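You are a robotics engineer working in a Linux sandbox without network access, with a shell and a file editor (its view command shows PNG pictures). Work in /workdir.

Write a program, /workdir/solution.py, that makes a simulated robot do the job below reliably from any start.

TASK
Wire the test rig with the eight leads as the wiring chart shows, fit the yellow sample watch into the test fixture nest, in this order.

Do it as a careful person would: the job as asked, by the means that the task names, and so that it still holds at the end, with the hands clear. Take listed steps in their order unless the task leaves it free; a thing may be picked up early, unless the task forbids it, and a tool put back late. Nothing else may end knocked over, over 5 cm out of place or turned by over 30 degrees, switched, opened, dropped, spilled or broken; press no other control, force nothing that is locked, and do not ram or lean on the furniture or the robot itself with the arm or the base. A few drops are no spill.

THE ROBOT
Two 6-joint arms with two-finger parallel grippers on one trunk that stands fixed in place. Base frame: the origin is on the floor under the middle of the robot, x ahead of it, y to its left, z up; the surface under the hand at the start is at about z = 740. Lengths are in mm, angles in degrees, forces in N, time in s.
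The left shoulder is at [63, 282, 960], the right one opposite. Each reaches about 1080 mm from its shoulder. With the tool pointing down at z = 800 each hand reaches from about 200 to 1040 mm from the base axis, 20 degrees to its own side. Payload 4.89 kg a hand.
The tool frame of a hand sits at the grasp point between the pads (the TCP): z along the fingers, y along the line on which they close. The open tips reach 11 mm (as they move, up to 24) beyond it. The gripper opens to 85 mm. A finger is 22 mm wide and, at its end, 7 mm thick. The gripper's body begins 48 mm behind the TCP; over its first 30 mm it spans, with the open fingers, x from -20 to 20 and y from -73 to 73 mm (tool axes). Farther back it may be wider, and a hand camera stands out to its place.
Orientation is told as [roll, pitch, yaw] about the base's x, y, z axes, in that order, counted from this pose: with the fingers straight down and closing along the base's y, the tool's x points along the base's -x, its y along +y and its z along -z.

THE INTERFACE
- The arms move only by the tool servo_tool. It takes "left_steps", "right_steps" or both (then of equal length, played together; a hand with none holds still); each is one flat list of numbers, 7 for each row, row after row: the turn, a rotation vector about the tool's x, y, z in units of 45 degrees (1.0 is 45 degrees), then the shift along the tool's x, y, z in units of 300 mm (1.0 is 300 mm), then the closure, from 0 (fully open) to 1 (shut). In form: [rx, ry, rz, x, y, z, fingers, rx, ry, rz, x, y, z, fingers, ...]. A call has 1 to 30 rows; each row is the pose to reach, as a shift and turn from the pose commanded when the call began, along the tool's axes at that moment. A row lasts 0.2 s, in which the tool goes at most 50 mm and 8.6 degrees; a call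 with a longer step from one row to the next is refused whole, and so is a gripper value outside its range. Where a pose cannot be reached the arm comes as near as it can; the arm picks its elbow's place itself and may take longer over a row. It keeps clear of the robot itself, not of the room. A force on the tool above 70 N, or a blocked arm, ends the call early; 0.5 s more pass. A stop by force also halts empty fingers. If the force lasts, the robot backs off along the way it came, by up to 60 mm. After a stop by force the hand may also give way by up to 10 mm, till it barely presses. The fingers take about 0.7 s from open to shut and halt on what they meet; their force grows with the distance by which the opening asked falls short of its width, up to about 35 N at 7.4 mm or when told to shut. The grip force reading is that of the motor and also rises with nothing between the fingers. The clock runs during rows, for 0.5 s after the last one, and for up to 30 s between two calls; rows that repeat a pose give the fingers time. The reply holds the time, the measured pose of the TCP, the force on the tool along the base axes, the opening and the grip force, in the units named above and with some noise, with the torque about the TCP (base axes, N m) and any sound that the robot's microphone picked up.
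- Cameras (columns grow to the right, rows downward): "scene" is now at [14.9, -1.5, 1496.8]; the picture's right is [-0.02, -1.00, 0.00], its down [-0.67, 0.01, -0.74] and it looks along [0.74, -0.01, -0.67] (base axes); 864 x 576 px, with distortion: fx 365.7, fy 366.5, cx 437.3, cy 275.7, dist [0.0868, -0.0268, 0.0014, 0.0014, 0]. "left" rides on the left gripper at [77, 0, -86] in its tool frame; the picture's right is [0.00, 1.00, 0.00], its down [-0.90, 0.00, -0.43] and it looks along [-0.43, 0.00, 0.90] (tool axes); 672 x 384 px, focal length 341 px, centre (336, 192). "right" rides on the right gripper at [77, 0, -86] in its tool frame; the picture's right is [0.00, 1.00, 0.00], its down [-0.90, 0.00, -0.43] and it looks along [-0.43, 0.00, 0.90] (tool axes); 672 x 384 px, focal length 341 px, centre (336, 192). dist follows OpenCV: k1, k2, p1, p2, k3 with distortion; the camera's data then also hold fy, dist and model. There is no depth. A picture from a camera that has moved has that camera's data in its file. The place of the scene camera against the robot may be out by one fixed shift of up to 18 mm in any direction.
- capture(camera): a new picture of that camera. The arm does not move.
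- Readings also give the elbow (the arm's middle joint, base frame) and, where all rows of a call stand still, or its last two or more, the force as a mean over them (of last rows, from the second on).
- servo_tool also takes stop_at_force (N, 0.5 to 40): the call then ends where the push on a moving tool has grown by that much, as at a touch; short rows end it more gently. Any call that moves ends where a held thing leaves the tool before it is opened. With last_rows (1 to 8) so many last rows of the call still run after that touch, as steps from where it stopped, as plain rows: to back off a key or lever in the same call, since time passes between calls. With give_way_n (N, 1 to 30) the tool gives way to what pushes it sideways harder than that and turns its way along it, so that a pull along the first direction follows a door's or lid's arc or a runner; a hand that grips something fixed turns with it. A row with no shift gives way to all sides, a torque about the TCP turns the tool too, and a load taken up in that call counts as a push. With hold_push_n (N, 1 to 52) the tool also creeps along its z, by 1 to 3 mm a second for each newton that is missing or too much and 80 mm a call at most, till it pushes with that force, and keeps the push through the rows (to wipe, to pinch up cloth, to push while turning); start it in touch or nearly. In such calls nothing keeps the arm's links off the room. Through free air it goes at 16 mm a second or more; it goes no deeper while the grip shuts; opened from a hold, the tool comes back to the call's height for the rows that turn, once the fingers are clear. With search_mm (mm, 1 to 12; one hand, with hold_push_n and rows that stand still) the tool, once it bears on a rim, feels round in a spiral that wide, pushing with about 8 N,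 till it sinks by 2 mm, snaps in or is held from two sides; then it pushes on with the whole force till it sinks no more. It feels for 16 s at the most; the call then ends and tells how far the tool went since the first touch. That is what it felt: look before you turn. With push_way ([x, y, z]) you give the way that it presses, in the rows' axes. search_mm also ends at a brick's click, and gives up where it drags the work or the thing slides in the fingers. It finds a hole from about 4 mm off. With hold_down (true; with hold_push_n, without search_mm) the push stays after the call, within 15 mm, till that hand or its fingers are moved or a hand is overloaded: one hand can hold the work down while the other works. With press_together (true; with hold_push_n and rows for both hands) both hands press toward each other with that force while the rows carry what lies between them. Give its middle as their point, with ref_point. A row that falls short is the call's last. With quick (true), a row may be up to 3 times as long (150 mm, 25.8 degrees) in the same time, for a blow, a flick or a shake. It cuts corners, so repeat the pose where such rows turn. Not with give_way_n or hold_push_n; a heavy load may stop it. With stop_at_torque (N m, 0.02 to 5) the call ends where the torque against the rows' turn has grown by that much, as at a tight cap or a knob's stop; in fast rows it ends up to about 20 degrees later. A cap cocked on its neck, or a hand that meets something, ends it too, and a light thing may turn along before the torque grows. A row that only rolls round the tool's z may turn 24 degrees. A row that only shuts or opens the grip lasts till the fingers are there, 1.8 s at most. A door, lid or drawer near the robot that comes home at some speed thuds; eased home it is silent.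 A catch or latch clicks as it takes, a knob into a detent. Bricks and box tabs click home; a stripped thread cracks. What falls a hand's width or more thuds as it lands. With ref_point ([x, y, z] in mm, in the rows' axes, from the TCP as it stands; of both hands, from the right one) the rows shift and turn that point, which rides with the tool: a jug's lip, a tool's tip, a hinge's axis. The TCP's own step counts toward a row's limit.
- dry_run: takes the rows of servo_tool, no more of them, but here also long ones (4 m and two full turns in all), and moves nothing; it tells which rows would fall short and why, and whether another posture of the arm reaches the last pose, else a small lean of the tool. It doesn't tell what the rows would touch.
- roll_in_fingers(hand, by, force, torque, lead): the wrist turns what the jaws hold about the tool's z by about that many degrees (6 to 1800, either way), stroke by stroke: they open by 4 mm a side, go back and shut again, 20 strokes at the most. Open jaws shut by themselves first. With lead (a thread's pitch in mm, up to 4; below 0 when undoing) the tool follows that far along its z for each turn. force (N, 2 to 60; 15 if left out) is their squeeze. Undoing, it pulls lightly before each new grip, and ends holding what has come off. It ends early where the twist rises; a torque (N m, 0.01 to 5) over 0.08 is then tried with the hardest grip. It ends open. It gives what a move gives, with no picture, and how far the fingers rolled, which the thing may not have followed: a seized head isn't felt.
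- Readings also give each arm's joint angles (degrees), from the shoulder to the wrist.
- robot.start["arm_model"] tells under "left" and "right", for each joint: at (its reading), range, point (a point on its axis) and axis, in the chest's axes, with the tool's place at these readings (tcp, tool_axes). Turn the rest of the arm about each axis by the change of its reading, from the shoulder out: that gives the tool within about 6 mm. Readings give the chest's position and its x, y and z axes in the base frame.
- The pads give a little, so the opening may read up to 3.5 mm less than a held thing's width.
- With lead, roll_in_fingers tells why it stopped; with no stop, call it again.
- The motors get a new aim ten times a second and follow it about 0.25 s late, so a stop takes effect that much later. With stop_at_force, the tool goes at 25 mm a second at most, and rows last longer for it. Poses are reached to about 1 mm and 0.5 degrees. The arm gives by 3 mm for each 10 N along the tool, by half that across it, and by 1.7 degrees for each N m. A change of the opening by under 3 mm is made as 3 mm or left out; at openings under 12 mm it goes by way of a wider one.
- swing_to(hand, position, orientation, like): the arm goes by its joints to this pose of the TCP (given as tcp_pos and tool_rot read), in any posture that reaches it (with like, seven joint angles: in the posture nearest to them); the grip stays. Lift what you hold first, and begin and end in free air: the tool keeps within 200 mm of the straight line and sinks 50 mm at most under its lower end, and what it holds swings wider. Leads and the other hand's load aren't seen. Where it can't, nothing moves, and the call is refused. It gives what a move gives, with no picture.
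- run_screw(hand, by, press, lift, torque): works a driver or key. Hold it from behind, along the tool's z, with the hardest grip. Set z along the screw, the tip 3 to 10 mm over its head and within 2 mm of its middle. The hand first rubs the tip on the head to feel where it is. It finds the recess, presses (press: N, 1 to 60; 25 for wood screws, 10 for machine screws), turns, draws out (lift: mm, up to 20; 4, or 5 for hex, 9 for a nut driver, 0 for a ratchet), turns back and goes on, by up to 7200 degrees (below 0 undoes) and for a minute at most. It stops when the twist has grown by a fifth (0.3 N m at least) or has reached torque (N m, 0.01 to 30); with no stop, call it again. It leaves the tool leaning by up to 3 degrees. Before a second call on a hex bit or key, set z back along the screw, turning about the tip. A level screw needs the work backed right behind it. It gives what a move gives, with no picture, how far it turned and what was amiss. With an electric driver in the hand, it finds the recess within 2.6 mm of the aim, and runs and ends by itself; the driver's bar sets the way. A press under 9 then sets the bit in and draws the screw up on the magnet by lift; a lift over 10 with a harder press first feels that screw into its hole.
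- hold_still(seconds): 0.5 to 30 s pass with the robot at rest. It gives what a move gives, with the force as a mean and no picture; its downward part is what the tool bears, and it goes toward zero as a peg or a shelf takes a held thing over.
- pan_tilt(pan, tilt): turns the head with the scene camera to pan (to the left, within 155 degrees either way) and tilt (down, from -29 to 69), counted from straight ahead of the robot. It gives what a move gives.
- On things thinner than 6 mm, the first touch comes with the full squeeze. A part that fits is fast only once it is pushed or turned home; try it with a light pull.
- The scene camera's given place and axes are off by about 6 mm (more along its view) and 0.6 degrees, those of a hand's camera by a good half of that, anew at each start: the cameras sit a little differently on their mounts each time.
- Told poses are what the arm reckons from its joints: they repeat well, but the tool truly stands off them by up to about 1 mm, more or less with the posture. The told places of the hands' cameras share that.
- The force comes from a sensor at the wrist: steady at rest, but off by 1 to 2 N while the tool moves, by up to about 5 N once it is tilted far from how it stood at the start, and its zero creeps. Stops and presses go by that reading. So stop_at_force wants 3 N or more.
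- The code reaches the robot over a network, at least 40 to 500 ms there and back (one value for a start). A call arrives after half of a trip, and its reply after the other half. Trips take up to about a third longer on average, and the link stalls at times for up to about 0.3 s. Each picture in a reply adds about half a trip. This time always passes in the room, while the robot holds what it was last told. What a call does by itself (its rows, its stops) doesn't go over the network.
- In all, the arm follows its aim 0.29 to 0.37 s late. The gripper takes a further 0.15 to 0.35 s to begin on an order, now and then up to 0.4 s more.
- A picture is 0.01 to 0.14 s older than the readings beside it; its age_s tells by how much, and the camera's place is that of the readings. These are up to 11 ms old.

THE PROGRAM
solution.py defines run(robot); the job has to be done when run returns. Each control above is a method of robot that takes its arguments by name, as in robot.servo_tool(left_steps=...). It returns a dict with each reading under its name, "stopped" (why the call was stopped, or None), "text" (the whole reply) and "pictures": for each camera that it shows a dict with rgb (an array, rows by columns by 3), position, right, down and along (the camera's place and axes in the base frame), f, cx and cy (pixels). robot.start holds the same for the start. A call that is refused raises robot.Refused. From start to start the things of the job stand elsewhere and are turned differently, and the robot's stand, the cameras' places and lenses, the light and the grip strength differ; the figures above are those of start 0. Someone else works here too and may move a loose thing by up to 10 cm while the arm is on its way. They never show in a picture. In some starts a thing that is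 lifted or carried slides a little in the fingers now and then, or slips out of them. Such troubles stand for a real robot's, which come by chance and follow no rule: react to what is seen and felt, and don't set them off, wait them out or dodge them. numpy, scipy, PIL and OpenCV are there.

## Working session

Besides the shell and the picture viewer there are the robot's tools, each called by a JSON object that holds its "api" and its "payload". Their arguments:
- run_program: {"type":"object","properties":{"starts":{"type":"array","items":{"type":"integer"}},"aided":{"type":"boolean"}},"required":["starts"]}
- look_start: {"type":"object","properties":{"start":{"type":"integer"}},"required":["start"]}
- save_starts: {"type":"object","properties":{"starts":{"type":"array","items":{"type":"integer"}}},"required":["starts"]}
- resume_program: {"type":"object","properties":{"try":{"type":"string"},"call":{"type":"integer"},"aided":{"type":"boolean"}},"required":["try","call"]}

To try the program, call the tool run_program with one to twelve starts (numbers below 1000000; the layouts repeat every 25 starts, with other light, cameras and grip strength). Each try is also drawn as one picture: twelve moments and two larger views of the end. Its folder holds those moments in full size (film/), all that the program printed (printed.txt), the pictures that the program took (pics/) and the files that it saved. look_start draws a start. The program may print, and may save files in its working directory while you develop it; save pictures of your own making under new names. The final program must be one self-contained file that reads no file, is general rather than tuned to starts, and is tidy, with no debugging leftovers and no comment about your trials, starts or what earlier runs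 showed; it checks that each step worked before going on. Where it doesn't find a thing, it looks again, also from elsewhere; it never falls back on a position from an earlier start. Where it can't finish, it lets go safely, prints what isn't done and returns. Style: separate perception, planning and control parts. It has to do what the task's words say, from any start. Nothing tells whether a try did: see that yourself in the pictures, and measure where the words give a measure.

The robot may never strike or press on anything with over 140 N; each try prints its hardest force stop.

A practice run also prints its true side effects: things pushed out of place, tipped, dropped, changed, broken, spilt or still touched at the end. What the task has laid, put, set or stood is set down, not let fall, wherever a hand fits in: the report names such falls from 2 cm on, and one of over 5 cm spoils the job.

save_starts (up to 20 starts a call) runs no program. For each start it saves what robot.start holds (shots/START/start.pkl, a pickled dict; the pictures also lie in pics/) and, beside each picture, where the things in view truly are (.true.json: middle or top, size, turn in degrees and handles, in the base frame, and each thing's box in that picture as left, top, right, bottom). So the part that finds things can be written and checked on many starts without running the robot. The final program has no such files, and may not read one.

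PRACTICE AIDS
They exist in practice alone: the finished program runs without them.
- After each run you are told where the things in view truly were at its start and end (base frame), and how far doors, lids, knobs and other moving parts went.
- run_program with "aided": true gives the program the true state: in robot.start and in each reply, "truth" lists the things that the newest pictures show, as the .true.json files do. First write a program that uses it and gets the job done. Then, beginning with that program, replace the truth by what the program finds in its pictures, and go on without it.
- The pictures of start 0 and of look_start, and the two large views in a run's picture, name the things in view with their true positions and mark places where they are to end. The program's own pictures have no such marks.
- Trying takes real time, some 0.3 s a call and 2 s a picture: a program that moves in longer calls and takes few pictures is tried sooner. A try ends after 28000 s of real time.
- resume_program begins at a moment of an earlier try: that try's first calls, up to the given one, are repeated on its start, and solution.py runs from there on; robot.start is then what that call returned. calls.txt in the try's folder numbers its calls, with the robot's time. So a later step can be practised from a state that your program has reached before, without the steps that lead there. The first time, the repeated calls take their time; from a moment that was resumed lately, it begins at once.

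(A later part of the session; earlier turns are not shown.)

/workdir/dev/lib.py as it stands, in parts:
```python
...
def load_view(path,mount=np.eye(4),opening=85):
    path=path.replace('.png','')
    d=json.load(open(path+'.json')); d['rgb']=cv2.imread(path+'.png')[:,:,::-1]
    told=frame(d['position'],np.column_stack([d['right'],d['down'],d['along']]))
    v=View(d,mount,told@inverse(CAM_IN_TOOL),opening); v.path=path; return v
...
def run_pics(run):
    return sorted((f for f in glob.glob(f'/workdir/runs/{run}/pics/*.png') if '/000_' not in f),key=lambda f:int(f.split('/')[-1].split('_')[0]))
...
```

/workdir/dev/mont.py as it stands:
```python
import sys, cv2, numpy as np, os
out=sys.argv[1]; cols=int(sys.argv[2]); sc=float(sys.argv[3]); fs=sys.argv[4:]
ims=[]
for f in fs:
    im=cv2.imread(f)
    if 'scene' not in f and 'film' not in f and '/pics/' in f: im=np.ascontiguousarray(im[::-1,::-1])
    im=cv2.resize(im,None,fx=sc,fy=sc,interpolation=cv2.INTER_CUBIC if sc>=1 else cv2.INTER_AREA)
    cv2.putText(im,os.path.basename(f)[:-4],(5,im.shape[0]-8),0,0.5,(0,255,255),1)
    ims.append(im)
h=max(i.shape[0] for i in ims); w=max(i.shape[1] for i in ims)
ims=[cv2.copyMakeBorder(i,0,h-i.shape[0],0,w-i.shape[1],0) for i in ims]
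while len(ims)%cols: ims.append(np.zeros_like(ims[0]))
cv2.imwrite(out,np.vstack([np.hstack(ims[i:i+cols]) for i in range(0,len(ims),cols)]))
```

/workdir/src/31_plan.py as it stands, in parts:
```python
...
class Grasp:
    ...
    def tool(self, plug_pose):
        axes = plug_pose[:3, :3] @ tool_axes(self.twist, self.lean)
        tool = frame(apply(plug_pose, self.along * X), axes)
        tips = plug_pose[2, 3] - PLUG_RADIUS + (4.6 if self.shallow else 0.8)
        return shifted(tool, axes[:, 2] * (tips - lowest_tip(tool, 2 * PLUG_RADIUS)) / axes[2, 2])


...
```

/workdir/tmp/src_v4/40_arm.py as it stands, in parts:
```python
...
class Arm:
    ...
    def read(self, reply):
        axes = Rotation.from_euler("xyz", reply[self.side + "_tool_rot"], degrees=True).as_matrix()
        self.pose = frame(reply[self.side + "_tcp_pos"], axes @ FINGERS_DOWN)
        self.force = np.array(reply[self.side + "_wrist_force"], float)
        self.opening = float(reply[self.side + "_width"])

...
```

View /workdir/tmp/m.png

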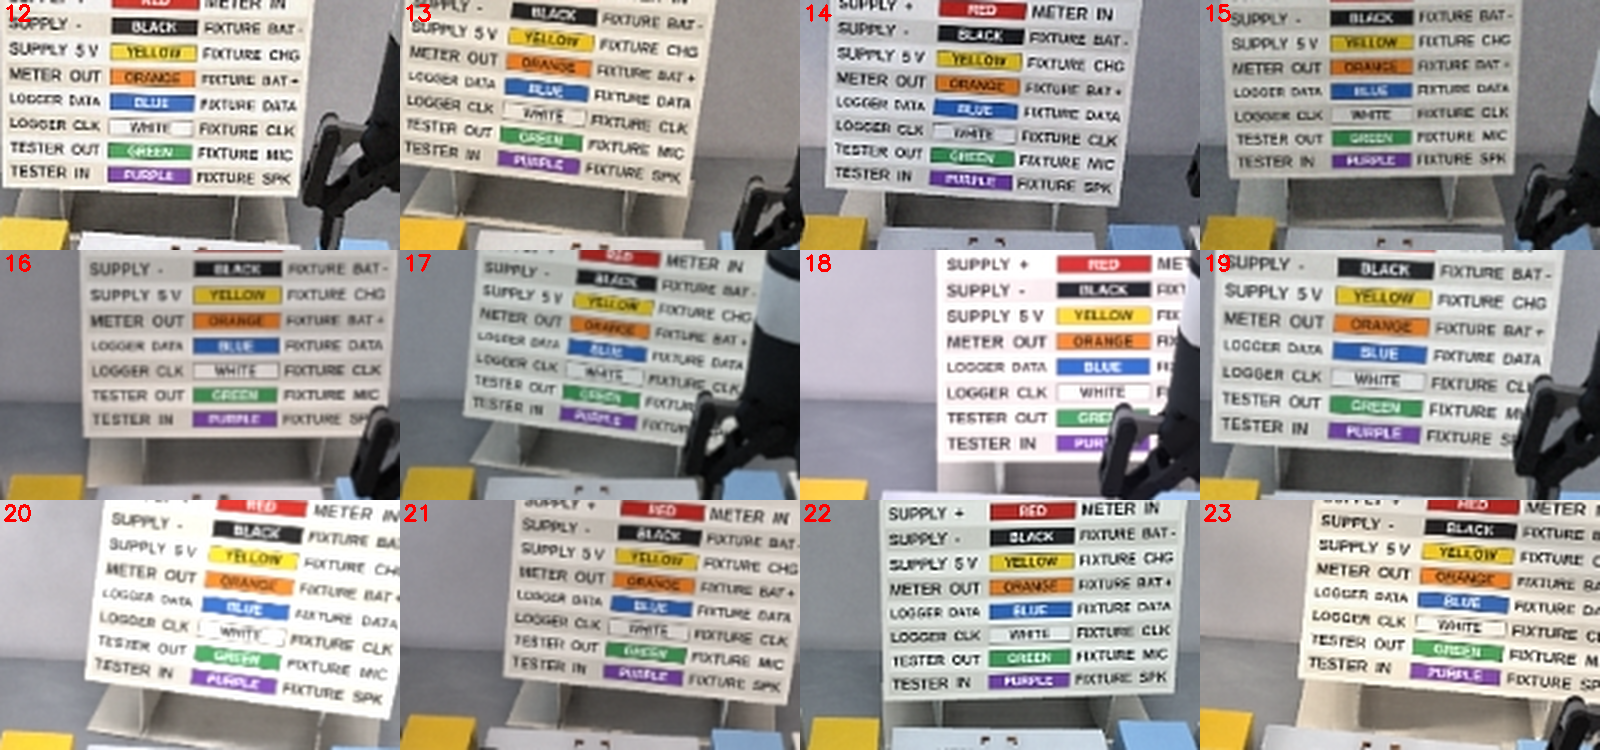

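View /workdir/tmp/labels.png

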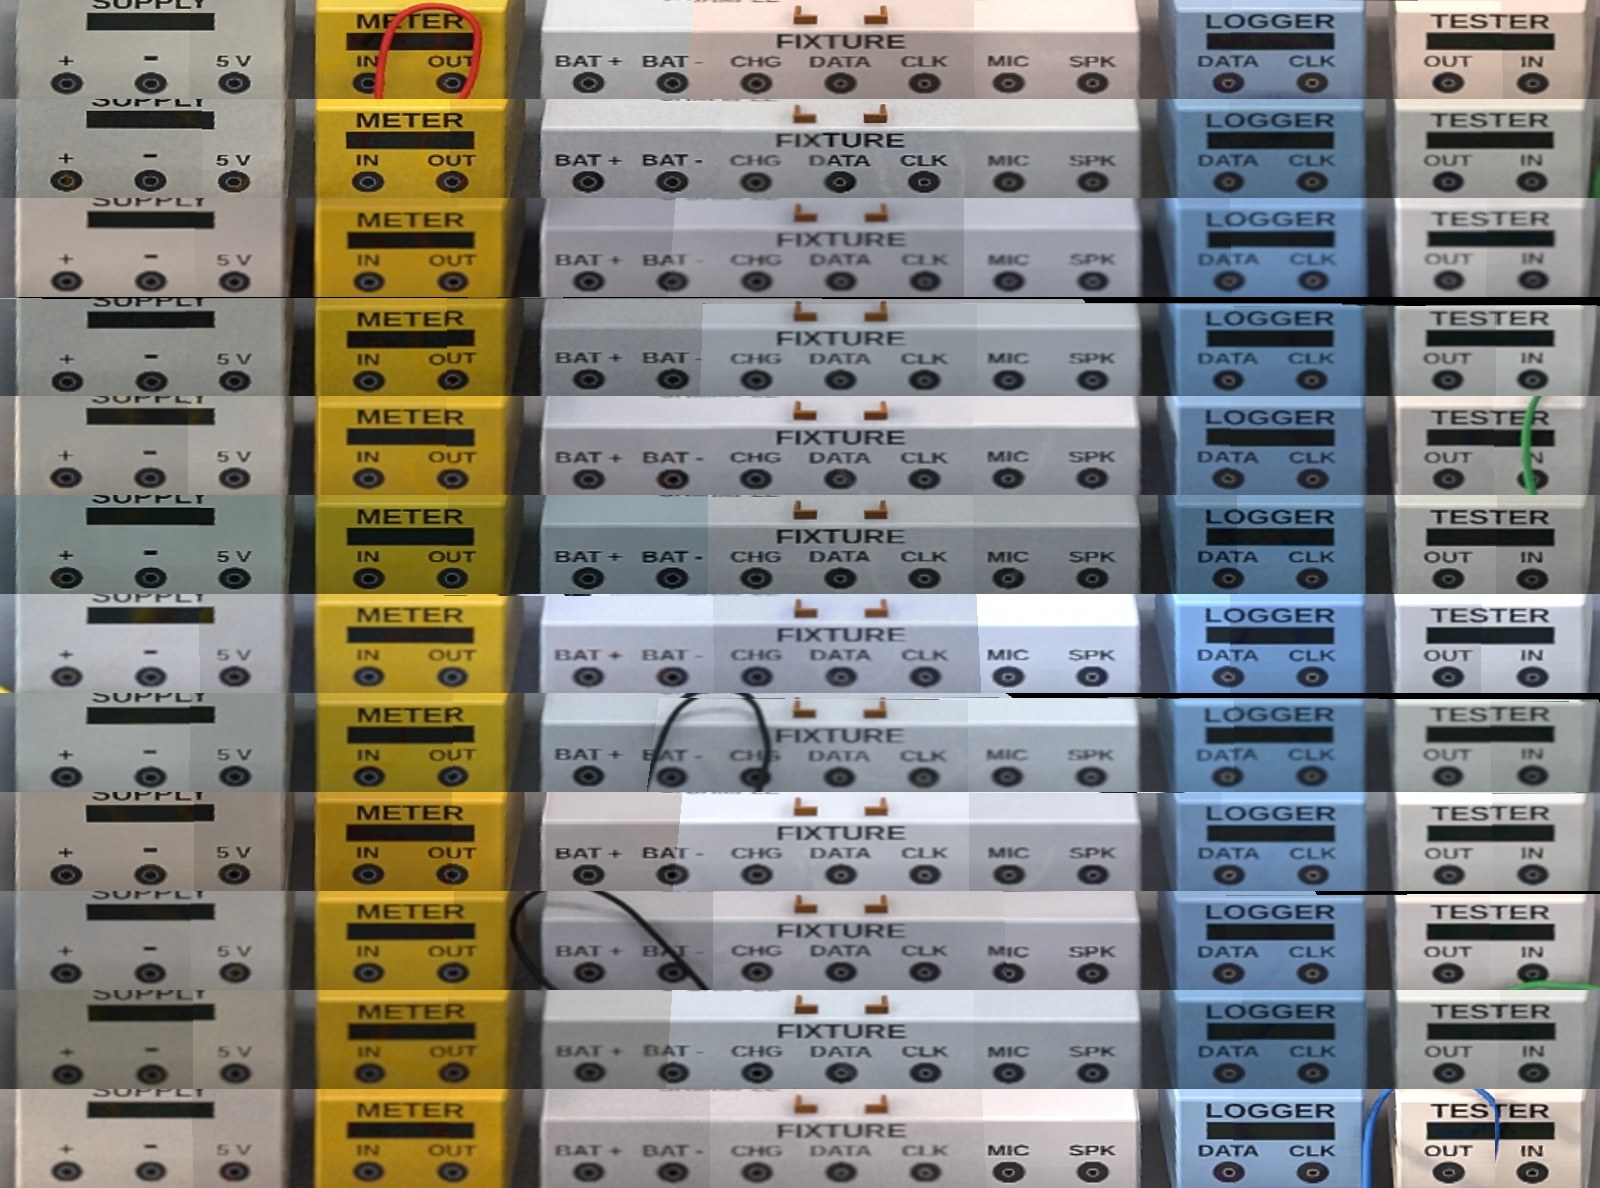

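```bash
cd /workdir && cmp solution.py tmp/final_v1.py && echo same && df -h /workdir | tail -1
```

```text
same
/dev/vda        252G  5.6G   76G   7% /
```

{"api": "run_program", "payload": {"starts": [24,1012,1013,1014,1015,1016,1017,1019,1020,1021,1022,1023]}}

```text
start 24: the program ran to its end; ended at 2691 s after 1541 calls; force stops 0; side effects: none; picture: runs/023_start24/film.png
truly, at the start (base frame, mm): red lead middle [856.0, 253.0, 750.0]; red plug middle [768.0, 281.0, 747.0], turned -93.0 degrees; red plug middle [766.0, 237.0, 747.0], turned -93.0 degrees; black lead middle [851.0, 38.0, 743.0]; black plug middle [753.0, 30.0, 747.0], turned -57.0 degrees; black plug middle [777.0, -7.0, 747.0], turned -57.0 degrees; yellow lead middle [771.0, 226.0, 743.0]; yellow plug middle [674.0, 276.0, 747.0], turned -106.0 degrees; yellow plug middle [662.0, 233.0, 747.0], turned -106.0 degrees; orange lead middle [772.0, 78.0, 743.0]; orange plug middle [680.0, 74.0, 747.0], turned -102.0 degrees; orange plug middle [671.0, 32.0, 747.0], turned -102.0 degrees; blue lead middle [843.0, -273.0, 743.0]; blue plug middle [757.0, -230.0, 747.0], turned -108.0 degrees; blue plug middle [744.0, -272.0, 747.0], turned -108.0 degrees; white lead middle [851.0, -76.0, 744.0]
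truly, at the end (base frame, mm): red lead middle [770.0, 270.0, 750.0]; red plug middle [886.0, 221.0, 770.0], turned 89.0 degrees; red plug middle [825.0, 371.0, 774.0], turned 129.0 degrees; black lead middle [851.0, 38.0, 743.0]; black plug middle [753.0, 30.0, 747.0], turned -57.0 degrees; black plug middle [777.0, -7.0, 747.0], turned -57.0 degrees; yellow lead middle [771.0, 226.0, 743.0]; yellow plug middle [674.0, 276.0, 747.0], turned -106.0 degrees; yellow plug middle [662.0, 233.0, 747.0], turned -106.0 degrees; orange lead middle [772.0, 78.0, 743.0]; orange plug middle [680.0, 74.0, 747.0], turned -102.0 degrees; orange plug middle [671.0, 32.0, 747.0], turned -102.0 degrees; blue lead middle [843.0, -273.0, 743.0]; blue plug middle [757.0, -230.0, 747.0], turned -108.0 degrees; blue plug middle [744.0, -272.0, 747.0], turned -108.0 degrees; white lead middle [851.0, -76.0, 744.0]
Not done: the red lead is not home in supply +; the black lead is not home in supply -; the black lead is not home in fixture bat-; the yellow lead is not home in supply 5 V; the yellow lead is not home in fixture chg; the orange lead is not home in meter out; the orange lead is not home in fixture bat+; the blue lead is not home in logger data; the blue lead is not home in fixture data; the white lead is not home in logger clk; the white lead is not home in fixture clk; the green lead is not home in tester out; the green lead is not home in fixture mic; the purple lead is not home in tester in; the purple lead is not home in fixture spk; the watch is not in its nest

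start 1012: the program ran to its end; ended at 1565 s after 654 calls; force stops 0; side effects: none; picture: runs/023_start1012/film.png
truly, at the start (base frame, mm): red lead middle [858.0, 248.0, 776.0]; red plug middle [765.0, 274.0, 747.0], turned -88.0 degrees; red plug middle [770.0, 239.0, 747.0], turned -89.0 degrees; black lead middle [783.0, 88.0, 743.0]; black plug middle [674.0, 96.0, 747.0], turned -83.0 degrees; black plug middle [680.0, 53.0, 747.0], turned -83.0 degrees; yellow lead middle [784.0, 317.0, 743.0]; yellow plug middle [689.0, 371.0, 747.0], turned -108.0 degrees; yellow plug middle [675.0, 329.0, 747.0], turned -108.0 degrees; orange lead middle [842.0, 177.0, 743.0]; orange plug middle [740.0, 169.0, 747.0], turned -71.0 degrees; orange plug middle [755.0, 127.0, 747.0], turned -71.0 degrees; blue lead middle [853.0, -199.0, 743.0]; blue plug middle [761.0, -169.0, 747.0], turned -65.0 degrees; blue plug middle [780.0, -209.0, 747.0], turned -65.0 degrees; white lead middle [770.0, -52.0, 743.0]
truly, at the end (base frame, mm): red lead middle [791.0, 345.0, 750.0]; red plug middle [886.0, 271.0, 770.0], turned 90.0 degrees; red plug middle [885.0, 421.0, 769.0], turned 91.0 degrees; black lead middle [806.0, 251.0, 758.0]; black plug middle [885.0, 119.0, 770.0], turned 89.0 degrees; black plug middle [885.0, 380.0, 770.0], turned 91.0 degrees; yellow lead middle [806.0, 207.0, 753.0]; yellow plug middle [885.0, 78.0, 770.0], turned 88.0 degrees; yellow plug middle [885.0, 337.0, 770.0], turned 92.0 degrees; orange lead middle [788.0, 196.0, 753.0]; orange plug middle [885.0, 161.0, 770.0], turned 90.0 degrees; orange plug middle [886.0, 229.0, 770.0], turned 90.0 degrees; blue lead middle [799.0, -47.0, 753.0]; blue plug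 middle [887.0, -159.0, 770.0], turned 89.0 degrees; blue plug middle [888.0, 35.0, 770.0], turned 91.0 degrees; white lead middle [791.0, -103.0, 755.0]
All eight leads are wired and the watch is in its nest.

start 1013: the program ran to its end; ended at 1447 s after 630 calls; force stops 0; side effects: none; picture: runs/023_start1013/film.png
truly, at the start (base frame, mm): red lead middle [807.0, 293.0, 743.0]; red plug middle [699.0, 300.0, 747.0], turned -82.0 degrees; red plug middle [705.0, 256.0, 747.0], turned -82.0 degrees; black lead middle [853.0, 91.0, 743.0]; black plug middle [763.0, 118.0, 747.0], turned -85.0 degrees; black plug middle [766.0, 74.0, 747.0], turned -85.0 degrees; yellow lead middle [839.0, 375.0, 744.0]; yellow plug middle [743.0, 401.0, 747.0], turned -98.0 degrees; yellow plug middle [736.0, 358.0, 747.0], turned -98.0 degrees; orange lead middle [836.0, 198.0, 743.0]; orange plug middle [745.0, 199.0, 747.0], turned -90.0 degrees; orange plug middle [746.0, 155.0, 747.0], turned -90.0 degrees; blue lead middle [857.0, -212.0, 743.0]; blue plug middle [762.0, -215.0, 747.0], turned -70.0 degrees; blue plug middle [777.0, -257.0, 747.0], turned -70.0 degrees; white lead middle [818.0, -14.0, 743.0]
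truly, at the end (base frame, mm): red lead middle [787.0, 345.0, 754.0]; red plug middle [886.0, 271.0, 770.0], turned 90.0 degrees; red plug middle [886.0, 422.0, 770.0], turned 90.0 degrees; black lead middle [812.0, 251.0, 751.0]; black plug middle [886.0, 119.0, 770.0], turned 89.0 degrees; black plug middle [886.0, 380.0, 770.0], turned 91.0 degrees; yellow lead middle [807.0, 207.0, 755.0]; yellow plug middle [886.0, 77.0, 770.0], turned 89.0 degrees; yellow plug middle [885.0, 338.0, 770.0], turned 91.0 degrees; orange lead middle [796.0, 176.0, 752.0]; orange plug middle [885.0, 161.0, 770.0], turned 90.0 degrees; orange plug middle [886.0, 229.0, 770.0], turned 90.0 degrees; blue lead middle [799.0, -57.0, 752.0]; blue plug middle [888.0, -159.0, 770.0], turned 89.0 degrees; blue plug middle [888.0, 35.0, 770.0], turned 91.0 degrees; white lead middle [793.0, -104.0, 751.0]
All eight leads are wired and the watch is in its nest.

start 1014: the program ran to its end; ended at 1581 s after 656 calls; force stops 0; side effects: none; picture: runs/023_start1014/film.png
truly, at the start (base frame, mm): red lead middle [852.0, 226.0, 743.0]; red plug middle [765.0, 268.0, 747.0], turned -82.0 degrees; red plug middle [771.0, 224.0, 747.0], turned -82.0 degrees; black lead middle [849.0, -26.0, 744.0]; black plug middle [764.0, 23.0, 747.0], turned -107.0 degrees; black plug middle [752.0, -19.0, 747.0], turned -107.0 degrees; yellow lead middle [783.0, 388.0, 743.0]; yellow plug middle [672.0, 393.0, 747.0], turned -72.0 degrees; yellow plug middle [686.0, 351.0, 747.0], turned -72.0 degrees; orange lead middle [773.0, 153.0, 743.0]; orange plug middle [665.0, 171.0, 747.0], turned -88.0 degrees; orange plug middle [667.0, 127.0, 747.0], turned -88.0 degrees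; blue lead middle [851.0, -300.0, 746.0]; blue plug middle [766.0, -248.0, 747.0], turned -109.0 degrees; blue plug middle [752.0, -290.0, 747.0], turned -109.0 degrees; white lead middle [769.0, -19.0, 743.0]
truly, at the end (base frame, mm): red lead middle [803.0, 313.0, 752.0]; red plug middle [886.0, 221.0, 770.0], turned 90.0 degrees; red plug middle [885.0, 372.0, 770.0], turned 90.0 degrees; black lead middle [809.0, 198.0, 756.0]; black plug middle [886.0, 69.0, 770.0], turned 89.0 degrees; black plug middle [886.0, 330.0, 770.0], turned 91.0 degrees; yellow lead middle [807.0, 158.0, 757.0]; yellow plug middle [885.0, 27.0, 770.0], turned 89.0 degrees; yellow plug middle [886.0, 288.0, 770.0], turned 90.0 degrees; orange lead middle [783.0, 138.0, 751.0]; orange plug middle [886.0, 111.0, 770.0], turned 90.0 degrees; orange plug middle [886.0, 179.0, 770.0], turned 90.0 degrees; blue lead middle [796.0, -118.0, 752.0]; blue plug middle [888.0, -209.0, 770.0], turned 90.0 degrees; blue plug middle [887.0, -15.0, 770.0], turned 91.0 degrees; white lead middle [791.0, -156.0, 755.0]
All eight leads are wired and the watch is in its nest.

start 1015: the program ran to its end; ended at 1439 s after 621 calls; force stops 0; side effects: none; picture: runs/023_start1015/film.png
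truly, at the start (base frame, mm): red lead middle [841.0, 234.0, 743.0]; red plug middle [750.0, 279.0, 747.0], turned -72.0 degrees; red plug middle [764.0, 237.0, 747.0], turned -72.0 degrees; black lead middle [852.0, -20.0, 744.0]; black plug middle [768.0, 23.0, 747.0], turned -104.0 degrees; black plug middle [757.0, -19.0, 747.0], turned -104.0 degrees; yellow lead middle [872.0, 445.0, 743.0]; yellow plug middle [764.0, 437.0, 747.0], turned -74.0 degrees; yellow plug middle [775.0, 395.0, 747.0], turned -74.0 degrees; orange lead middle [791.0, 159.0, 743.0]; orange plug middle [685.0, 180.0, 747.0], turned -90.0 degrees; orange plug middle [685.0, 136.0, 747.0], turned -90.0 degrees; blue lead middle [836.0, -304.0, 744.0]; blue plug middle [742.0, -252.0, 747.0], turned -108.0 degrees; blue plug middle [728.0, -294.0, 747.0], turned -108.0 degrees; white lead middle [785.0, -16.0, 743.0]
truly, at the end (base frame, mm): red lead middle [804.0, 320.0, 753.0]; red plug middle [886.0, 221.0, 770.0], turned 90.0 degrees; red plug middle [886.0, 372.0, 770.0], turned 90.0 degrees; black lead middle [809.0, 199.0, 758.0]; black plug middle [886.0, 69.0, 770.0], turned 90.0 degrees; black plug middle [886.0, 330.0, 770.0], turned 91.0 degrees; yellow lead middle [807.0, 158.0, 759.0]; yellow plug middle [885.0, 27.0, 770.0], turned 89.0 degrees; yellow plug middle [886.0, 288.0, 770.0], turned 90.0 degrees; orange lead middle [782.0, 137.0, 753.0]; orange plug middle [885.0, 111.0, 770.0], turned 90.0 degrees; orange plug middle [885.0, 179.0, 770.0], turned 90.0 degrees; blue lead middle [792.0, -113.0, 751.0]; blue plug middle [887.0, -209.0, 770.0], turned 89.0 degrees; blue plug middle [887.0, -15.0, 770.0], turned 91.0 degrees; white lead middle [791.0, -152.0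, 755.0]
All eight leads are wired and the watch is in its nest.

start 1016: the program ran to its end; ended at 1420 s after 617 calls; force stops 0; side effects: none; picture: runs/023_start1016/film.png
truly, at the start (base frame, mm): red lead middle [769.0, 201.0, 743.0]; red plug middle [659.0, 195.0, 747.0], turned -70.0 degrees; red plug middle [674.0, 154.0, 747.0], turned -70.0 degrees; black lead middle [791.0, -1.0, 743.0]; black plug middle [682.0, 9.0, 747.0], turned -84.0 degrees; black plug middle [687.0, -35.0, 747.0], turned -84.0 degrees; yellow lead middle [859.0, 266.0, 744.0]; yellow plug middle [779.0, 280.0, 747.0], turned -98.0 degrees; yellow plug middle [773.0, 237.0, 747.0], turned -98.0 degrees; orange lead middle [857.0, 76.0, 744.0]; orange plug middle [789.0, 103.0, 747.0], turned -117.0 degrees; orange plug middle [769.0, 65.0, 747.0], turned -117.0 degrees; blue lead middle [781.0, -357.0, 743.0]; blue plug middle [683.0, -304.0, 747.0], turned -107.0 degrees; blue plug middle [670.0, -346.0, 747.0], turned -107.0 degrees; white lead middle [838.0, -119.0, 743.0]
truly, at the end (base frame, mm): red lead middle [787.0, 252.0, 754.0]; red plug middle [885.0, 171.0, 770.0], turned 90.0 degrees; red plug middle [886.0, 322.0, 770.0], turned 91.0 degrees; black lead middle [808.0, 149.0, 756.0]; black plug middle [886.0, 19.0, 770.0], turned 90.0 degrees; black plug middle [886.0, 280.0, 770.0], turned 90.0 degrees; yellow lead middle [812.0, 107.0, 755.0]; yellow plug middle [886.0, -23.0, 770.0], turned 90.0 degrees; yellow plug middle [885.0, 237.0, 770.0], turned 92.0 degrees; orange lead middle [804.0, 74.0, 751.0]; orange plug middle [885.0, 61.0, 770.0], turned 90.0 degrees; orange plug middle [885.0, 129.0, 770.0], turned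 90.0 degrees; blue lead middle [791.0, -163.0, 754.0]; blue plug middle [888.0, -259.0, 770.0], turned 90.0 degrees; blue plug middle [887.0, -65.0, 770.0], turned 90.0 degrees; white lead middle [795.0, -213.0, 752.0]
All eight leads are wired and the watch is in its nest.

start 1017: the program ran to its end; ended at 1544 s after 653 calls; force stops 0; side effects: none; picture: runs/023_start1017/film.png
truly, at the start (base frame, mm): red lead middle [854.0, 156.0, 743.0]; red plug middle [778.0, 133.0, 747.0], turned -96.0 degrees; red plug middle [773.0, 89.0, 747.0], turned -96.0 degrees; black lead middle [843.0, 40.0, 743.0]; black plug middle [741.0, 38.0, 747.0], turned -56.0 degrees; black plug middle [766.0, 2.0, 747.0], turned -56.0 degrees; yellow lead middle [856.0, 315.0, 743.0]; yellow plug middle [766.0, 312.0, 747.0], turned -76.0 degrees; yellow plug middle [777.0, 269.0, 747.0], turned -76.0 degrees; orange lead middle [763.0, 68.0, 749.0]; orange plug middle [664.0, 106.0, 747.0], turned -103.0 degrees; orange plug middle [654.0, 64.0, 747.0], turned -103.0 degrees; blue lead middle [783.0, -235.0, 745.0]; blue plug middle [670.0, -253.0, 747.0], turned -71.0 degrees; blue plug middle [691.0, -293.0, 747.0], turned -71.0 degrees; white lead middle [827.0, -73.0, 743.0]
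truly, at the end (base frame, mm): red lead middle [793.0, 275.0, 755.0]; red plug middle [886.0, 221.0, 770.0], turned 90.0 degrees; red plug middle [885.0, 372.0, 770.0], turned 90.0 degrees; black lead middle [809.0, 203.0, 752.0]; black plug middle [886.0, 69.0, 770.0], turned 90.0 degrees; black plug middle [885.0, 329.0, 770.0], turned 92.0 degrees; yellow lead middle [812.0, 158.0, 753.0]; yellow plug middle [886.0, 27.0, 770.0], turned 89.0 degrees; yellow plug middle [885.0, 288.0, 770.0], turned 90.0 degrees; orange lead middle [782.0, 148.0, 755.0]; orange plug middle [886.0, 111.0, 770.0], turned 90.0 degrees; orange plug middle [886.0, 179.0, 770.0], turned 90.0 degrees; blue lead middle [791.0, -111.0, 756.0]; blue plug middle [887.0, -209.0, 770.0], turned 90.0 degrees; blue plug middle [887.0, -15.0, 770.0], turned 89.0 degrees; white lead middle [792.0, -158.0, 751.0]
All eight leads are wired and the watch is in its nest.

start 1019: the program ran to its end; ended at 1414 s after 621 calls; force stops 0; side effects: none; picture: runs/023_start1019/film.png
truly, at the start (base frame, mm): red lead middle [790.0, 216.0, 743.0]; red plug middle [682.0, 229.0, 747.0], turned -85.0 degrees; red plug middle [686.0, 185.0, 747.0], turned -85.0 degrees; black lead middle [858.0, 48.0, 777.0]; black plug middle [760.0, 65.0, 747.0], turned -82.0 degrees; black plug middle [766.0, 22.0, 747.0], turned -82.0 degrees; yellow lead middle [764.0, 332.0, 743.0]; yellow plug middle [656.0, 313.0, 747.0], turned -69.0 degrees; yellow plug middle [672.0, 272.0, 747.0], turned -69.0 degrees; orange lead middle [777.0, 63.0, 743.0]; orange plug middle [678.0, 110.0, 747.0], turned -104.0 degrees; orange plug middle [668.0, 67.0, 747.0], turned -104.0 degrees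; blue lead middle [789.0, -258.0, 743.0]; blue plug middle [686.0, -216.0, 747.0], turned -101.0 degrees; blue plug middle [678.0, -260.0, 747.0], turned -101.0 degrees; white lead middle [837.0, -70.0, 748.0]
truly, at the end (base frame, mm): red lead middle [786.0, 294.0, 755.0]; red plug middle [886.0, 221.0, 770.0], turned 90.0 degrees; red plug middle [885.0, 372.0, 770.0], turned 90.0 degrees; black lead middle [809.0, 202.0, 752.0]; black plug middle [886.0, 69.0, 770.0], turned 90.0 degrees; black plug middle [886.0, 330.0, 770.0], turned 91.0 degrees; yellow lead middle [806.0, 158.0, 758.0]; yellow plug middle [885.0, 27.0, 770.0], turned 89.0 degrees; yellow plug middle [885.0, 288.0, 770.0], turned 91.0 degrees; orange lead middle [782.0, 149.0, 753.0]; orange plug middle [886.0, 111.0, 770.0], turned 90.0 degrees; orange plug middle [886.0, 179.0, 770.0], turned 90.0 degrees; blue lead middle [792.0, -110.0, 753.0]; blue plug middle [888.0, -209.0, 770.0], turned 89.0 degrees; blue plug middle [888.0, -15.0, 770.0], turned 90.0 degrees; white lead middle [820.0, -153.0, 755.0]
All eight leads are wired and the watch is in its nest.

start 1020: the program ran to its end; ended at 1776 s after 696 calls; force stops 0; side effects: none; picture: runs/023_start1020/film.png
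truly, at the start (base frame, mm): red lead middle [847.0, 225.0, 743.0]; red plug middle [775.0, 286.0, 747.0], turned -88.0 degrees; red plug middle [776.0, 242.0, 747.0], turned -88.0 degrees; black lead middle [837.0, 60.0, 744.0]; black plug middle [747.0, 126.0, 747.0], turned -91.0 degrees; black plug middle [745.0, 79.0, 747.0], turned -91.0 degrees; yellow lead middle [796.0, 319.0, 743.0]; yellow plug middle [700.0, 370.0, 747.0], turned -106.0 degrees; yellow plug middle [687.0, 328.0, 747.0], turned -106.0 degrees; orange lead middle [757.0, 67.0, 743.0]; orange plug middle [650.0, 87.0, 747.0], turned -89.0 degrees; orange plug middle [650.0, 43.0, 747.0], turned -89.0 degrees; blue lead middle [834.0, -267.0, 743.0]; blue plug middle [741.0, -234.0, 747.0], turned -112.0 degrees; blue plug middle [724.0, -275.0, 747.0], turned -112.0 degrees; white lead middle [849.0, -59.0, 743.0]
truly, at the end (base frame, mm): red lead middle [808.0, 317.0, 755.0]; red plug middle [886.0, 221.0, 770.0], turned 90.0 degrees; red plug middle [885.0, 372.0, 770.0], turned 91.0 degrees; black lead middle [808.0, 203.0, 754.0]; black plug middle [884.0, 69.0, 770.0], turned 90.0 degrees; black plug middle [886.0, 330.0, 770.0], turned 91.0 degrees; yellow lead middle [808.0, 157.0, 754.0]; yellow plug middle [886.0, 27.0, 770.0], turned 90.0 degrees; yellow plug middle [885.0, 288.0, 770.0], turned 91.0 degrees; orange lead middle [781.0, 140.0, 753.0]; orange plug middle [884.0, 111.0, 770.0], turned 90.0 degrees; orange plug middle [886.0, 179.0, 770.0], turned 90.0 degrees; blue lead middle [820.0, -135.0, 761.0]; blue plug middle [888.0, -15.0, 770.0], turned 90.0 degrees; blue plug middle [888.0, -209.0, 770.0], turned 90.0 degrees; white lead middle [805.0, -146.0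, 750.0]
All eight leads are wired and the watch is in its nest.

start 1021: the program ran to its end; ended at 1706 s after 673 calls; force stops 0; side effects: none; picture: runs/023_start1021/film.png
truly, at the start (base frame, mm): red lead middle [788.0, 210.0, 743.0]; red plug middle [706.0, 281.0, 747.0], turned -116.0 degrees; red plug middle [684.0, 242.0, 747.0], turned -117.0 degrees; black lead middle [885.0, 144.0, 777.0]; black plug middle [804.0, 121.0, 747.0], turned -78.0 degrees; black plug middle [816.0, 77.0, 747.0], turned -76.0 degrees; yellow lead middle [832.0, 385.0, 743.0]; yellow plug middle [729.0, 421.0, 747.0], turned -88.0 degrees; yellow plug middle [731.0, 377.0, 747.0], turned -88.0 degrees; orange lead middle [825.0, 181.0, 744.0]; orange plug middle [718.0, 186.0, 747.0], turned -82.0 degrees; orange plug middle [722.0, 140.0, 747.0], turned -81.0 degrees; blue lead middle [784.0, -241.0, 743.0]; blue plug middle [687.0, -190.0, 747.0], turned -110.0 degrees; blue plug middle [672.0, -231.0, 747.0], turned -110.0 degrees; white lead middle [808.0, 60.0, 743.0]
truly, at the end (base frame, mm): red lead middle [787.0, 349.0, 751.0]; red plug middle [886.0, 271.0, 770.0], turned 90.0 degrees; red plug middle [886.0, 422.0, 770.0], turned 90.0 degrees; black lead middle [813.0, 247.0, 761.0]; black plug middle [886.0, 380.0, 770.0], turned 90.0 degrees; black plug middle [886.0, 119.0, 770.0], turned 92.0 degrees; yellow lead middle [807.0, 209.0, 756.0]; yellow plug middle [886.0, 77.0, 770.0], turned 89.0 degrees; yellow plug middle [886.0, 338.0, 770.0], turned 90.0 degrees; orange lead middle [782.0, 199.0, 752.0]; orange plug middle [884.0, 161.0, 770.0], turned 90.0 degrees; orange plug middle [886.0, 229.0, 770.0], turned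 90.0 degrees; blue lead middle [792.0, -63.0, 753.0]; blue plug middle [888.0, -159.0, 770.0], turned 90.0 degrees; blue plug middle [887.0, 35.0, 770.0], turned 90.0 degrees; white lead middle [791.0, -103.0, 755.0]
All eight leads are wired and the watch is in its nest.

start 1022: the program ran to its end; ended at 1538 s after 640 calls; force stops 0; side effects: none; picture: runs/023_start1022/film.png
truly, at the start (base frame, mm): red lead middle [820.0, 152.0, 743.0]; red plug middle [710.0, 157.0, 747.0], turned -84.0 degrees; red plug middle [720.0, 115.0, 747.0], turned -81.0 degrees; black lead middle [822.0, -84.0, 743.0]; black plug middle [722.0, -42.0, 747.0], turned -101.0 degrees; black plug middle [713.0, -85.0, 747.0], turned -101.0 degrees; yellow lead middle [808.0, 234.0, 743.0]; yellow plug middle [700.0, 251.0, 747.0], turned -91.0 degrees; yellow plug middle [702.0, 212.0, 747.0], turned -87.0 degrees; orange lead middle [795.0, 70.0, 743.0]; orange plug middle [687.0, 63.0, 747.0], turned -75.0 degrees; orange plug middle [698.0, 21.0, 747.0], turned -75.0 degrees; blue lead middle [798.0, -298.0, 743.0]; blue plug middle [691.0, -326.0, 747.0], turned -64.0 degrees; blue plug middle [710.0, -366.0, 747.0], turned -64.0 degrees; white lead middle [847.0, -174.0, 744.0]
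truly, at the end (base frame, mm): red lead middle [786.0, 198.0, 754.0]; red plug middle [886.0, 121.0, 770.0], turned 90.0 degrees; red plug middle [886.0, 272.0, 770.0], turned 90.0 degrees; black lead middle [806.0, 99.0, 759.0]; black plug middle [886.0, -31.0, 770.0], turned 90.0 degrees; black plug middle [886.0, 230.0, 770.0], turned 90.0 degrees; yellow lead middle [817.0, 63.0, 763.0]; yellow plug middle [886.0, 188.0, 770.0], turned -90.0 degrees; yellow plug middle [885.0, -73.0, 770.0], turned 89.0 degrees; orange lead middle [783.0, 51.0, 751.0]; orange plug middle [885.0, 11.0, 770.0], turned 90.0 degrees; orange plug middle [886.0, 79.0, 770.0], turned 90.0 degrees; blue lead middle [792.0, -213.0, 755.0]; blue plug middle [888.0, -309.0, 770.0], turned 90.0 degrees; blue plug middle [888.0, -115.0, 770.0], turned 90.0 degrees; white lead middle [799.0, -254.0, 753.0]
All eight leads are wired and the watch is in its nest.

start 1023: the program ran to its end; ended at 2289 s after 810 calls; force stops 0; side effects: none; picture: runs/023_start1023/film.png
truly, at the start (base frame, mm): red lead middle [863.0, 227.0, 743.0]; red plug middle [794.0, 237.0, 747.0], turned -111.0 degrees; red plug middle [778.0, 196.0, 747.0], turned -111.0 degrees; black lead middle [819.0, 44.0, 743.0]; black plug middle [715.0, 74.0, 747.0], turned -95.0 degrees; black plug middle [711.0, 30.0, 747.0], turned -95.0 degrees; yellow lead middle [772.0, 359.0, 743.0]; yellow plug middle [662.0, 363.0, 747.0], turned -77.0 degrees; yellow plug middle [672.0, 320.0, 747.0], turned -77.0 degrees; orange lead middle [768.0, 165.0, 743.0]; orange plug middle [662.0, 200.0, 747.0], turned -79.0 degrees; orange plug middle [670.0, 157.0, 747.0], turned -79.0 degrees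; blue lead middle [870.0, -307.0, 784.0]; blue plug middle [785.0, -266.0, 747.0], turned -100.0 degrees; blue plug middle [778.0, -310.0, 747.0], turned -100.0 degrees; white lead middle [781.0, -30.0, 743.0]
truly, at the end (base frame, mm): red lead middle [798.0, 280.0, 754.0]; red plug middle [886.0, 221.0, 770.0], turned 90.0 degrees; red plug middle [886.0, 372.0, 770.0], turned 91.0 degrees; black lead middle [807.0, 201.0, 754.0]; black plug middle [885.0, 70.0, 770.0], turned 88.0 degrees; black plug middle [886.0, 330.0, 770.0], turned 90.0 degrees; yellow lead middle [808.0, 158.0, 755.0]; yellow plug middle [886.0, 27.0, 770.0], turned 90.0 degrees; yellow plug middle [886.0, 288.0, 770.0], turned 91.0 degrees; orange lead middle [790.0, 175.0, 753.0]; orange plug middle [886.0, 111.0, 770.0], turned 90.0 degrees; orange plug middle [884.0, 179.0, 770.0], turned 90.0 degrees; blue lead middle [793.0, -103.0, 763.0]; blue plug middle [888.0, -15.0, 770.0], turned -90.0 degrees; blue plug middle [887.0, -209.0, 771.0], turned -91.0 degrees; white lead middle [792.0, -156.0, 753.0]
All eight leads are wired and the watch is in its nest.
```

```bash
cd /workdir && cat > dev/track.py <<'EOF'
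# the pictures of a try without log: number, hand, tool place
exec(open('/workdir/dev/lib.py').read())
R=run_pics(sys.argv[1]); a,b=int(sys.argv[2]),int(sys.argv[3]); line=''
for n,f in enumerate(R,1):
    if a<=n<=b:
        v=load_view(f); p=v.tool[:3,3]
        line+=f" {n}{f.split('_')[-1][0]}:S{p[0]:.0f}" if abs(p[2]-935)<4 else f" | {n}{f.split('_')[-1][0]}({p[0]:.0f},{p[1]:.0f},{p[2]:.0f})"
print(len(R),line)
EOF
python3 dev/track.py 023_start24 20 125; cat dev/pic.py
```

```text
719  20l:S711 21l:S712 22l:S711 23l:S711 24l:S711 | 25l(722,287,821) | 26l(774,280,805) | 27l(849,221,788) 28l:S712 29l:S711 30l:S711 31l:S710 32l:S711 | 33l(722,526,821) | 34l(737,475,804) 35l:S711 36l:S711 37l:S711 38l:S711 39l:S711 40l:S711 41l:S711 42l:S711 43l:S711 44l:S711 45r:S713 46r:S712 47r:S712 48r:S713 49r:S712 50r:S660 51r:S660 52r:S660 53r:S661 54r:S661 55l:S658 56l:S658 57l:S660 58l:S660 59l:S660 60l:S712 61l:S710 62l:S712 63l:S711 64l:S710 65r:S713 66r:S713 67r:S712 68r:S713 69r:S713 70r:S660 71r:S661 72r:S660 73r:S660 74r:S661 75l:S659 76l:S659 77l:S659 78l:S659 79l:S659 80l:S712 81l:S712 82l:S711 83l:S712 84l:S710 85r:S713 86r:S713 87r:S714 88r:S712 89r:S712 90r:S660 91r:S661 92r:S660 93r:S662 94r:S661 95l:S660 96l:S658 97l:S660 98l:S658 99l:S660 100l:S712 101l:S711 102l:S710 103l:S711 104l:S711 105r:S713 106r:S712 107r:S713 108r:S712 109r:S712 110r:S660 111r:S661 112r:S660 113r:S661 114r:S661 115l:S659 116l:S659 117l:S659 118l:S660 119l:S659 120l:S711 121l:S712 122l:S711 123l:S711 124l:S711 125r:S713
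import sys,glob,subprocess
# pic.py run_start cols scale n1 n2 ... (n = index among the program's own pictures, from 1)
fs=sorted((f for f in glob.glob(f'/workdir/runs/{sys.argv[1]}/pics/*.png') if '/000_' not in f),key=lambda f:int(f.split('/')[-1].split('_')[0]))
subprocess.run(['python3','/workdir/dev/mont.py','/workdir/tmp/m.png',sys.argv[2],sys.argv[3]]+[fs[int(n)-1] for n in sys.argv[4:]])
```

```bash
cd /workdir && cat src/60_job.py && ls src dev
```

```text
# ---------------------------------------------------------------------------
# The job
# ---------------------------------------------------------------------------

class Job:
    """Decides what to do next from what has been seen, till all is done or nothing is left to try."""

    STEPS = 70
    FAILURES = 8
    RESEATS = 2
    WATCH_STEPS = 9
    RIG_VIEWS = ((660.0, 130.0, 1000.0), (600.0, 300.0, 1000.0), (700.0, 220.0, 960.0))

    def __init__(self, robot):
        self.robot = robot
        self.arms = {side: Arm(robot, side) for side in ("left", "right")}
        self.bench = Bench()
        self.workers = {}
        self.active = None
        self.failures, self.stalls, self.reseats = Counter(), Counter(), Counter()
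        self.nested = False

    def park(self, side):
        arm = self.arms[side]
        arm.cross_to(frame([520.0, arm.outward * 430.0, 1000.0], FINGERS_DOWN), FULL_OPENING)

    def use(self, side):
        """Give the bench to one arm."""
        if self.active != side:
            self.park("left" if side == "right" else "right")
            self.active = side
        return self.workers.get(side)

    @staticmethod
    def side_of(place):
        return "left" if place[1] > 0 else "right"

    def locate_rig(self):
        rig = find_rig([View(self.robot.start["pictures"][side], np.eye(4), arm.pose, arm.opening)
                        for side, arm in self.arms.items()])
        for x, y, z in self.RIG_VIEWS:
            if rig is None:
                for arm in self.arms.values():
                    arm.cross_to(frame([x, y * arm.outward, z], FINGERS_DOWN), FULL_OPENING)
                rig = find_rig([arm.look() for arm in self.arms.values()])
        if rig is None:
            raise Trouble("the rig was not found")
        return rig

    def prepare(self):
        rig = self.locate_rig()
        for side in ("right", "left"):
            self.use(side)
            self.workers[side] = Worker(self.arms[side], rig, self.bench)
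            self.survey(side)

    def survey(self, side, again=0):
        worker = self.use(side)
        self.bench.update(worker.survey(again), worker.rig)
        log_cover(self.bench)
        log("survey", side, " ".join(f"{p.colour[:3]}({p.place[0]:.0f},{p.place[1]:.0f},{p.heading:.0f})" for p in self.bench.loose), "gaps", {k: round(v, 1) for k, v in self.bench.gaps.items() if v > 1}, len(self.bench.gaps))

    def survey_all(self, again=0):
        for side in sorted(self.arms, key=lambda side: side != self.active):
            self.survey(side, again)

    def attempt(self, colour, side, work):
        """Let an arm work on a lead; tell whether that went without trouble."""
        worker = self.use(side)
        try:
            work(worker)
        except Trouble as trouble:
            log("TROUBLE", trouble)
            self.failures[colour] += 1
            worker.let_go()
            return False
        return True

    def work_at(self, socket, work):
        """Let the nearer arm work on the plug in a socket, and look at the result."""
        side = self.side_of(apply(self.workers["left"].rig, socket_place(socket)))
        self.attempt(LEAD_OF[socket], side, lambda worker: work(worker, socket))
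        self.survey(side)

    def unfinished(self):
        return [colour for colour in CHART if self.bench.open_sockets(colour) and self.failures[colour] < self.FAILURES]

    def reseat_next(self):
        """Push a plug that stands out in again; tell whether there was one."""
        for socket in self.bench.short_sockets():
            if self.reseats[socket] < self.RESEATS:
                self.reseats[socket] += 1
                log("RESEAT", socket)
                self.work_at(socket, Worker.reseat)
                return True
        return False

    def rework_next(self):
        """Draw out a begun lead whose second plug cannot be had; tell whether there was one."""
        bench = self.bench
        for colour in self.unfinished():
            plugged = [socket for socket in CHART[colour] if socket in bench.gaps]
            if plugged and (self.stalls[colour] >= 2 or not bench.plugs(colour)):
                if not bench.plugs(colour):
                    self.survey_all(again=1)
                    if bench.plugs(colour) or plugged[0] not in bench.gaps:
                        return True
                self.stalls[colour] = 0
                self.failures[colour] += 1
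                log("REWORK", plugged[0])
                self.work_at(plugged[0], Worker.rework)
                return True
        return False

    def plug_next(self):
        """Take the next loose plug to its socket, or its lead out of the way; tell whether there was one."""
        bench = self.bench
        rooms = {side: worker.room for side, worker in self.workers.items()}
        errand = next_errand(bench, rooms, self.active, self.unfinished())
        if errand is None:
            return False
        plug, socket, colour = errand.plug, errand.socket, errand.plug.colour
        log("PLUG", colour, plug.place, round(plug.heading), "->", socket, errand.side, round(errand.cost, 1))
        begun = len(bench.open_sockets(colour)) == 1
        choosy = self.failures[colour] < (4 if begun else 2)
        went_well = self.attempt(colour, errand.side, lambda worker: worker.run_errand(plug, socket, choosy))
        if not went_well or socket in bench.open_sockets(colour):
            grasp = self.workers[errand.side].grasp
            bench.setbacks.append((plug, grasp and grasp.along))
            self.stalls[colour] += begun
        bench.forget_plug(plug)
        self.survey(errand.side)
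        return True

    def wire(self):
        looks = 0
        for _ in range(self.STEPS):
            if self.reseat_next() or self.rework_next() or self.plug_next():
                looks = 0
            elif looks == len(Worker.SURVEYS) or looks and self.bench.wired():
                break
            else:
                self.survey_all(looks)
                looks += 1

    def fit_watch(self):
        bench, misses = self.bench, 0
        for _ in range(self.WATCH_STEPS):
            if bench.watch is None:
                self.survey_all(misses)
            expected = self.workers["left"].rig @ NESTED if bench.watch is None else bench.watch
            worker = self.use(self.side_of(expected[:3, 3]))
            bench.watch = worker.examine_watch(expected, misses)
            if bench.watch is None:
                misses += 1
                continue
            self.nested = is_nested(worker.rig, bench.watch)
            if self.nested:
                return
            try:
                bench.watch = worker.move_watch(bench.watch)
            except Trouble as trouble:
                log("TROUBLE", trouble)
                worker.let_go()

    def finish(self):
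        if self.active in self.workers:
            self.workers[self.active].let_go()
        if self.active:
            self.park(self.active)

    def undone(self):
        things = [f"the {colour} lead is not home in {socket}" for socket, colour in LEAD_OF.items()
                  if self.bench.gaps.get(socket, np.inf) > HOME_GAP]
        return things + ["the watch is not in its nest"] * (not self.nested)


def run(robot):
    job = Job(robot)
    try:
        job.prepare()
        job.wire()
        if job.bench.wired():
            job.fit_watch()
    except Trouble as trouble:
        print("Stopped:", trouble)
    try:
        job.finish()
    except Trouble as trouble:
        print("The hand could not be put away:", trouble)
    undone = job.undone()
    undone = [text.split(" in ")[-1] for text in undone]  # log
    print("Not done: " + "; ".join(undone) if undone else "All eight leads are wired and the watch is in its nest.")
dev:
build.sh
charts.py
ends.py
explore_base.py
final.py
held_data.py
held_data2.py
lay.py
lg.py
lib.py
mk_resume.py
mont.py
pic.py
pitch.py
sim_plan.py
sum.py
t1.py
t10.py
t11.py
t12.py
t13.py
t2.py
t20.py
t21.py
t3.py
t4.py
t5.py
t6.py
t7.py
t8.py
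t9.py
t_calposes.py
t_held.py
t_held2.py
t_held3.py
t_held4.py
t_held5.py
t_sock.py
t_watch.py
tails.py
track.py
util.py
v_held.py
verify.py
x_collect.py
x_few.py
x_stall.py
x_w2.py
x_watch.py
xbase.py
zs.py

src:
00_head.py
05_debug.py
10_geometry.py
20_view.py
21_colour.py
22_rig.py
23_plugs.py
24_watch.py
25_bench.py
30_reach.py
31_plan.py
32_floor.py
33_order.py
34_watchplan.py
40_arm.py
50_work.py
60_job.py
```

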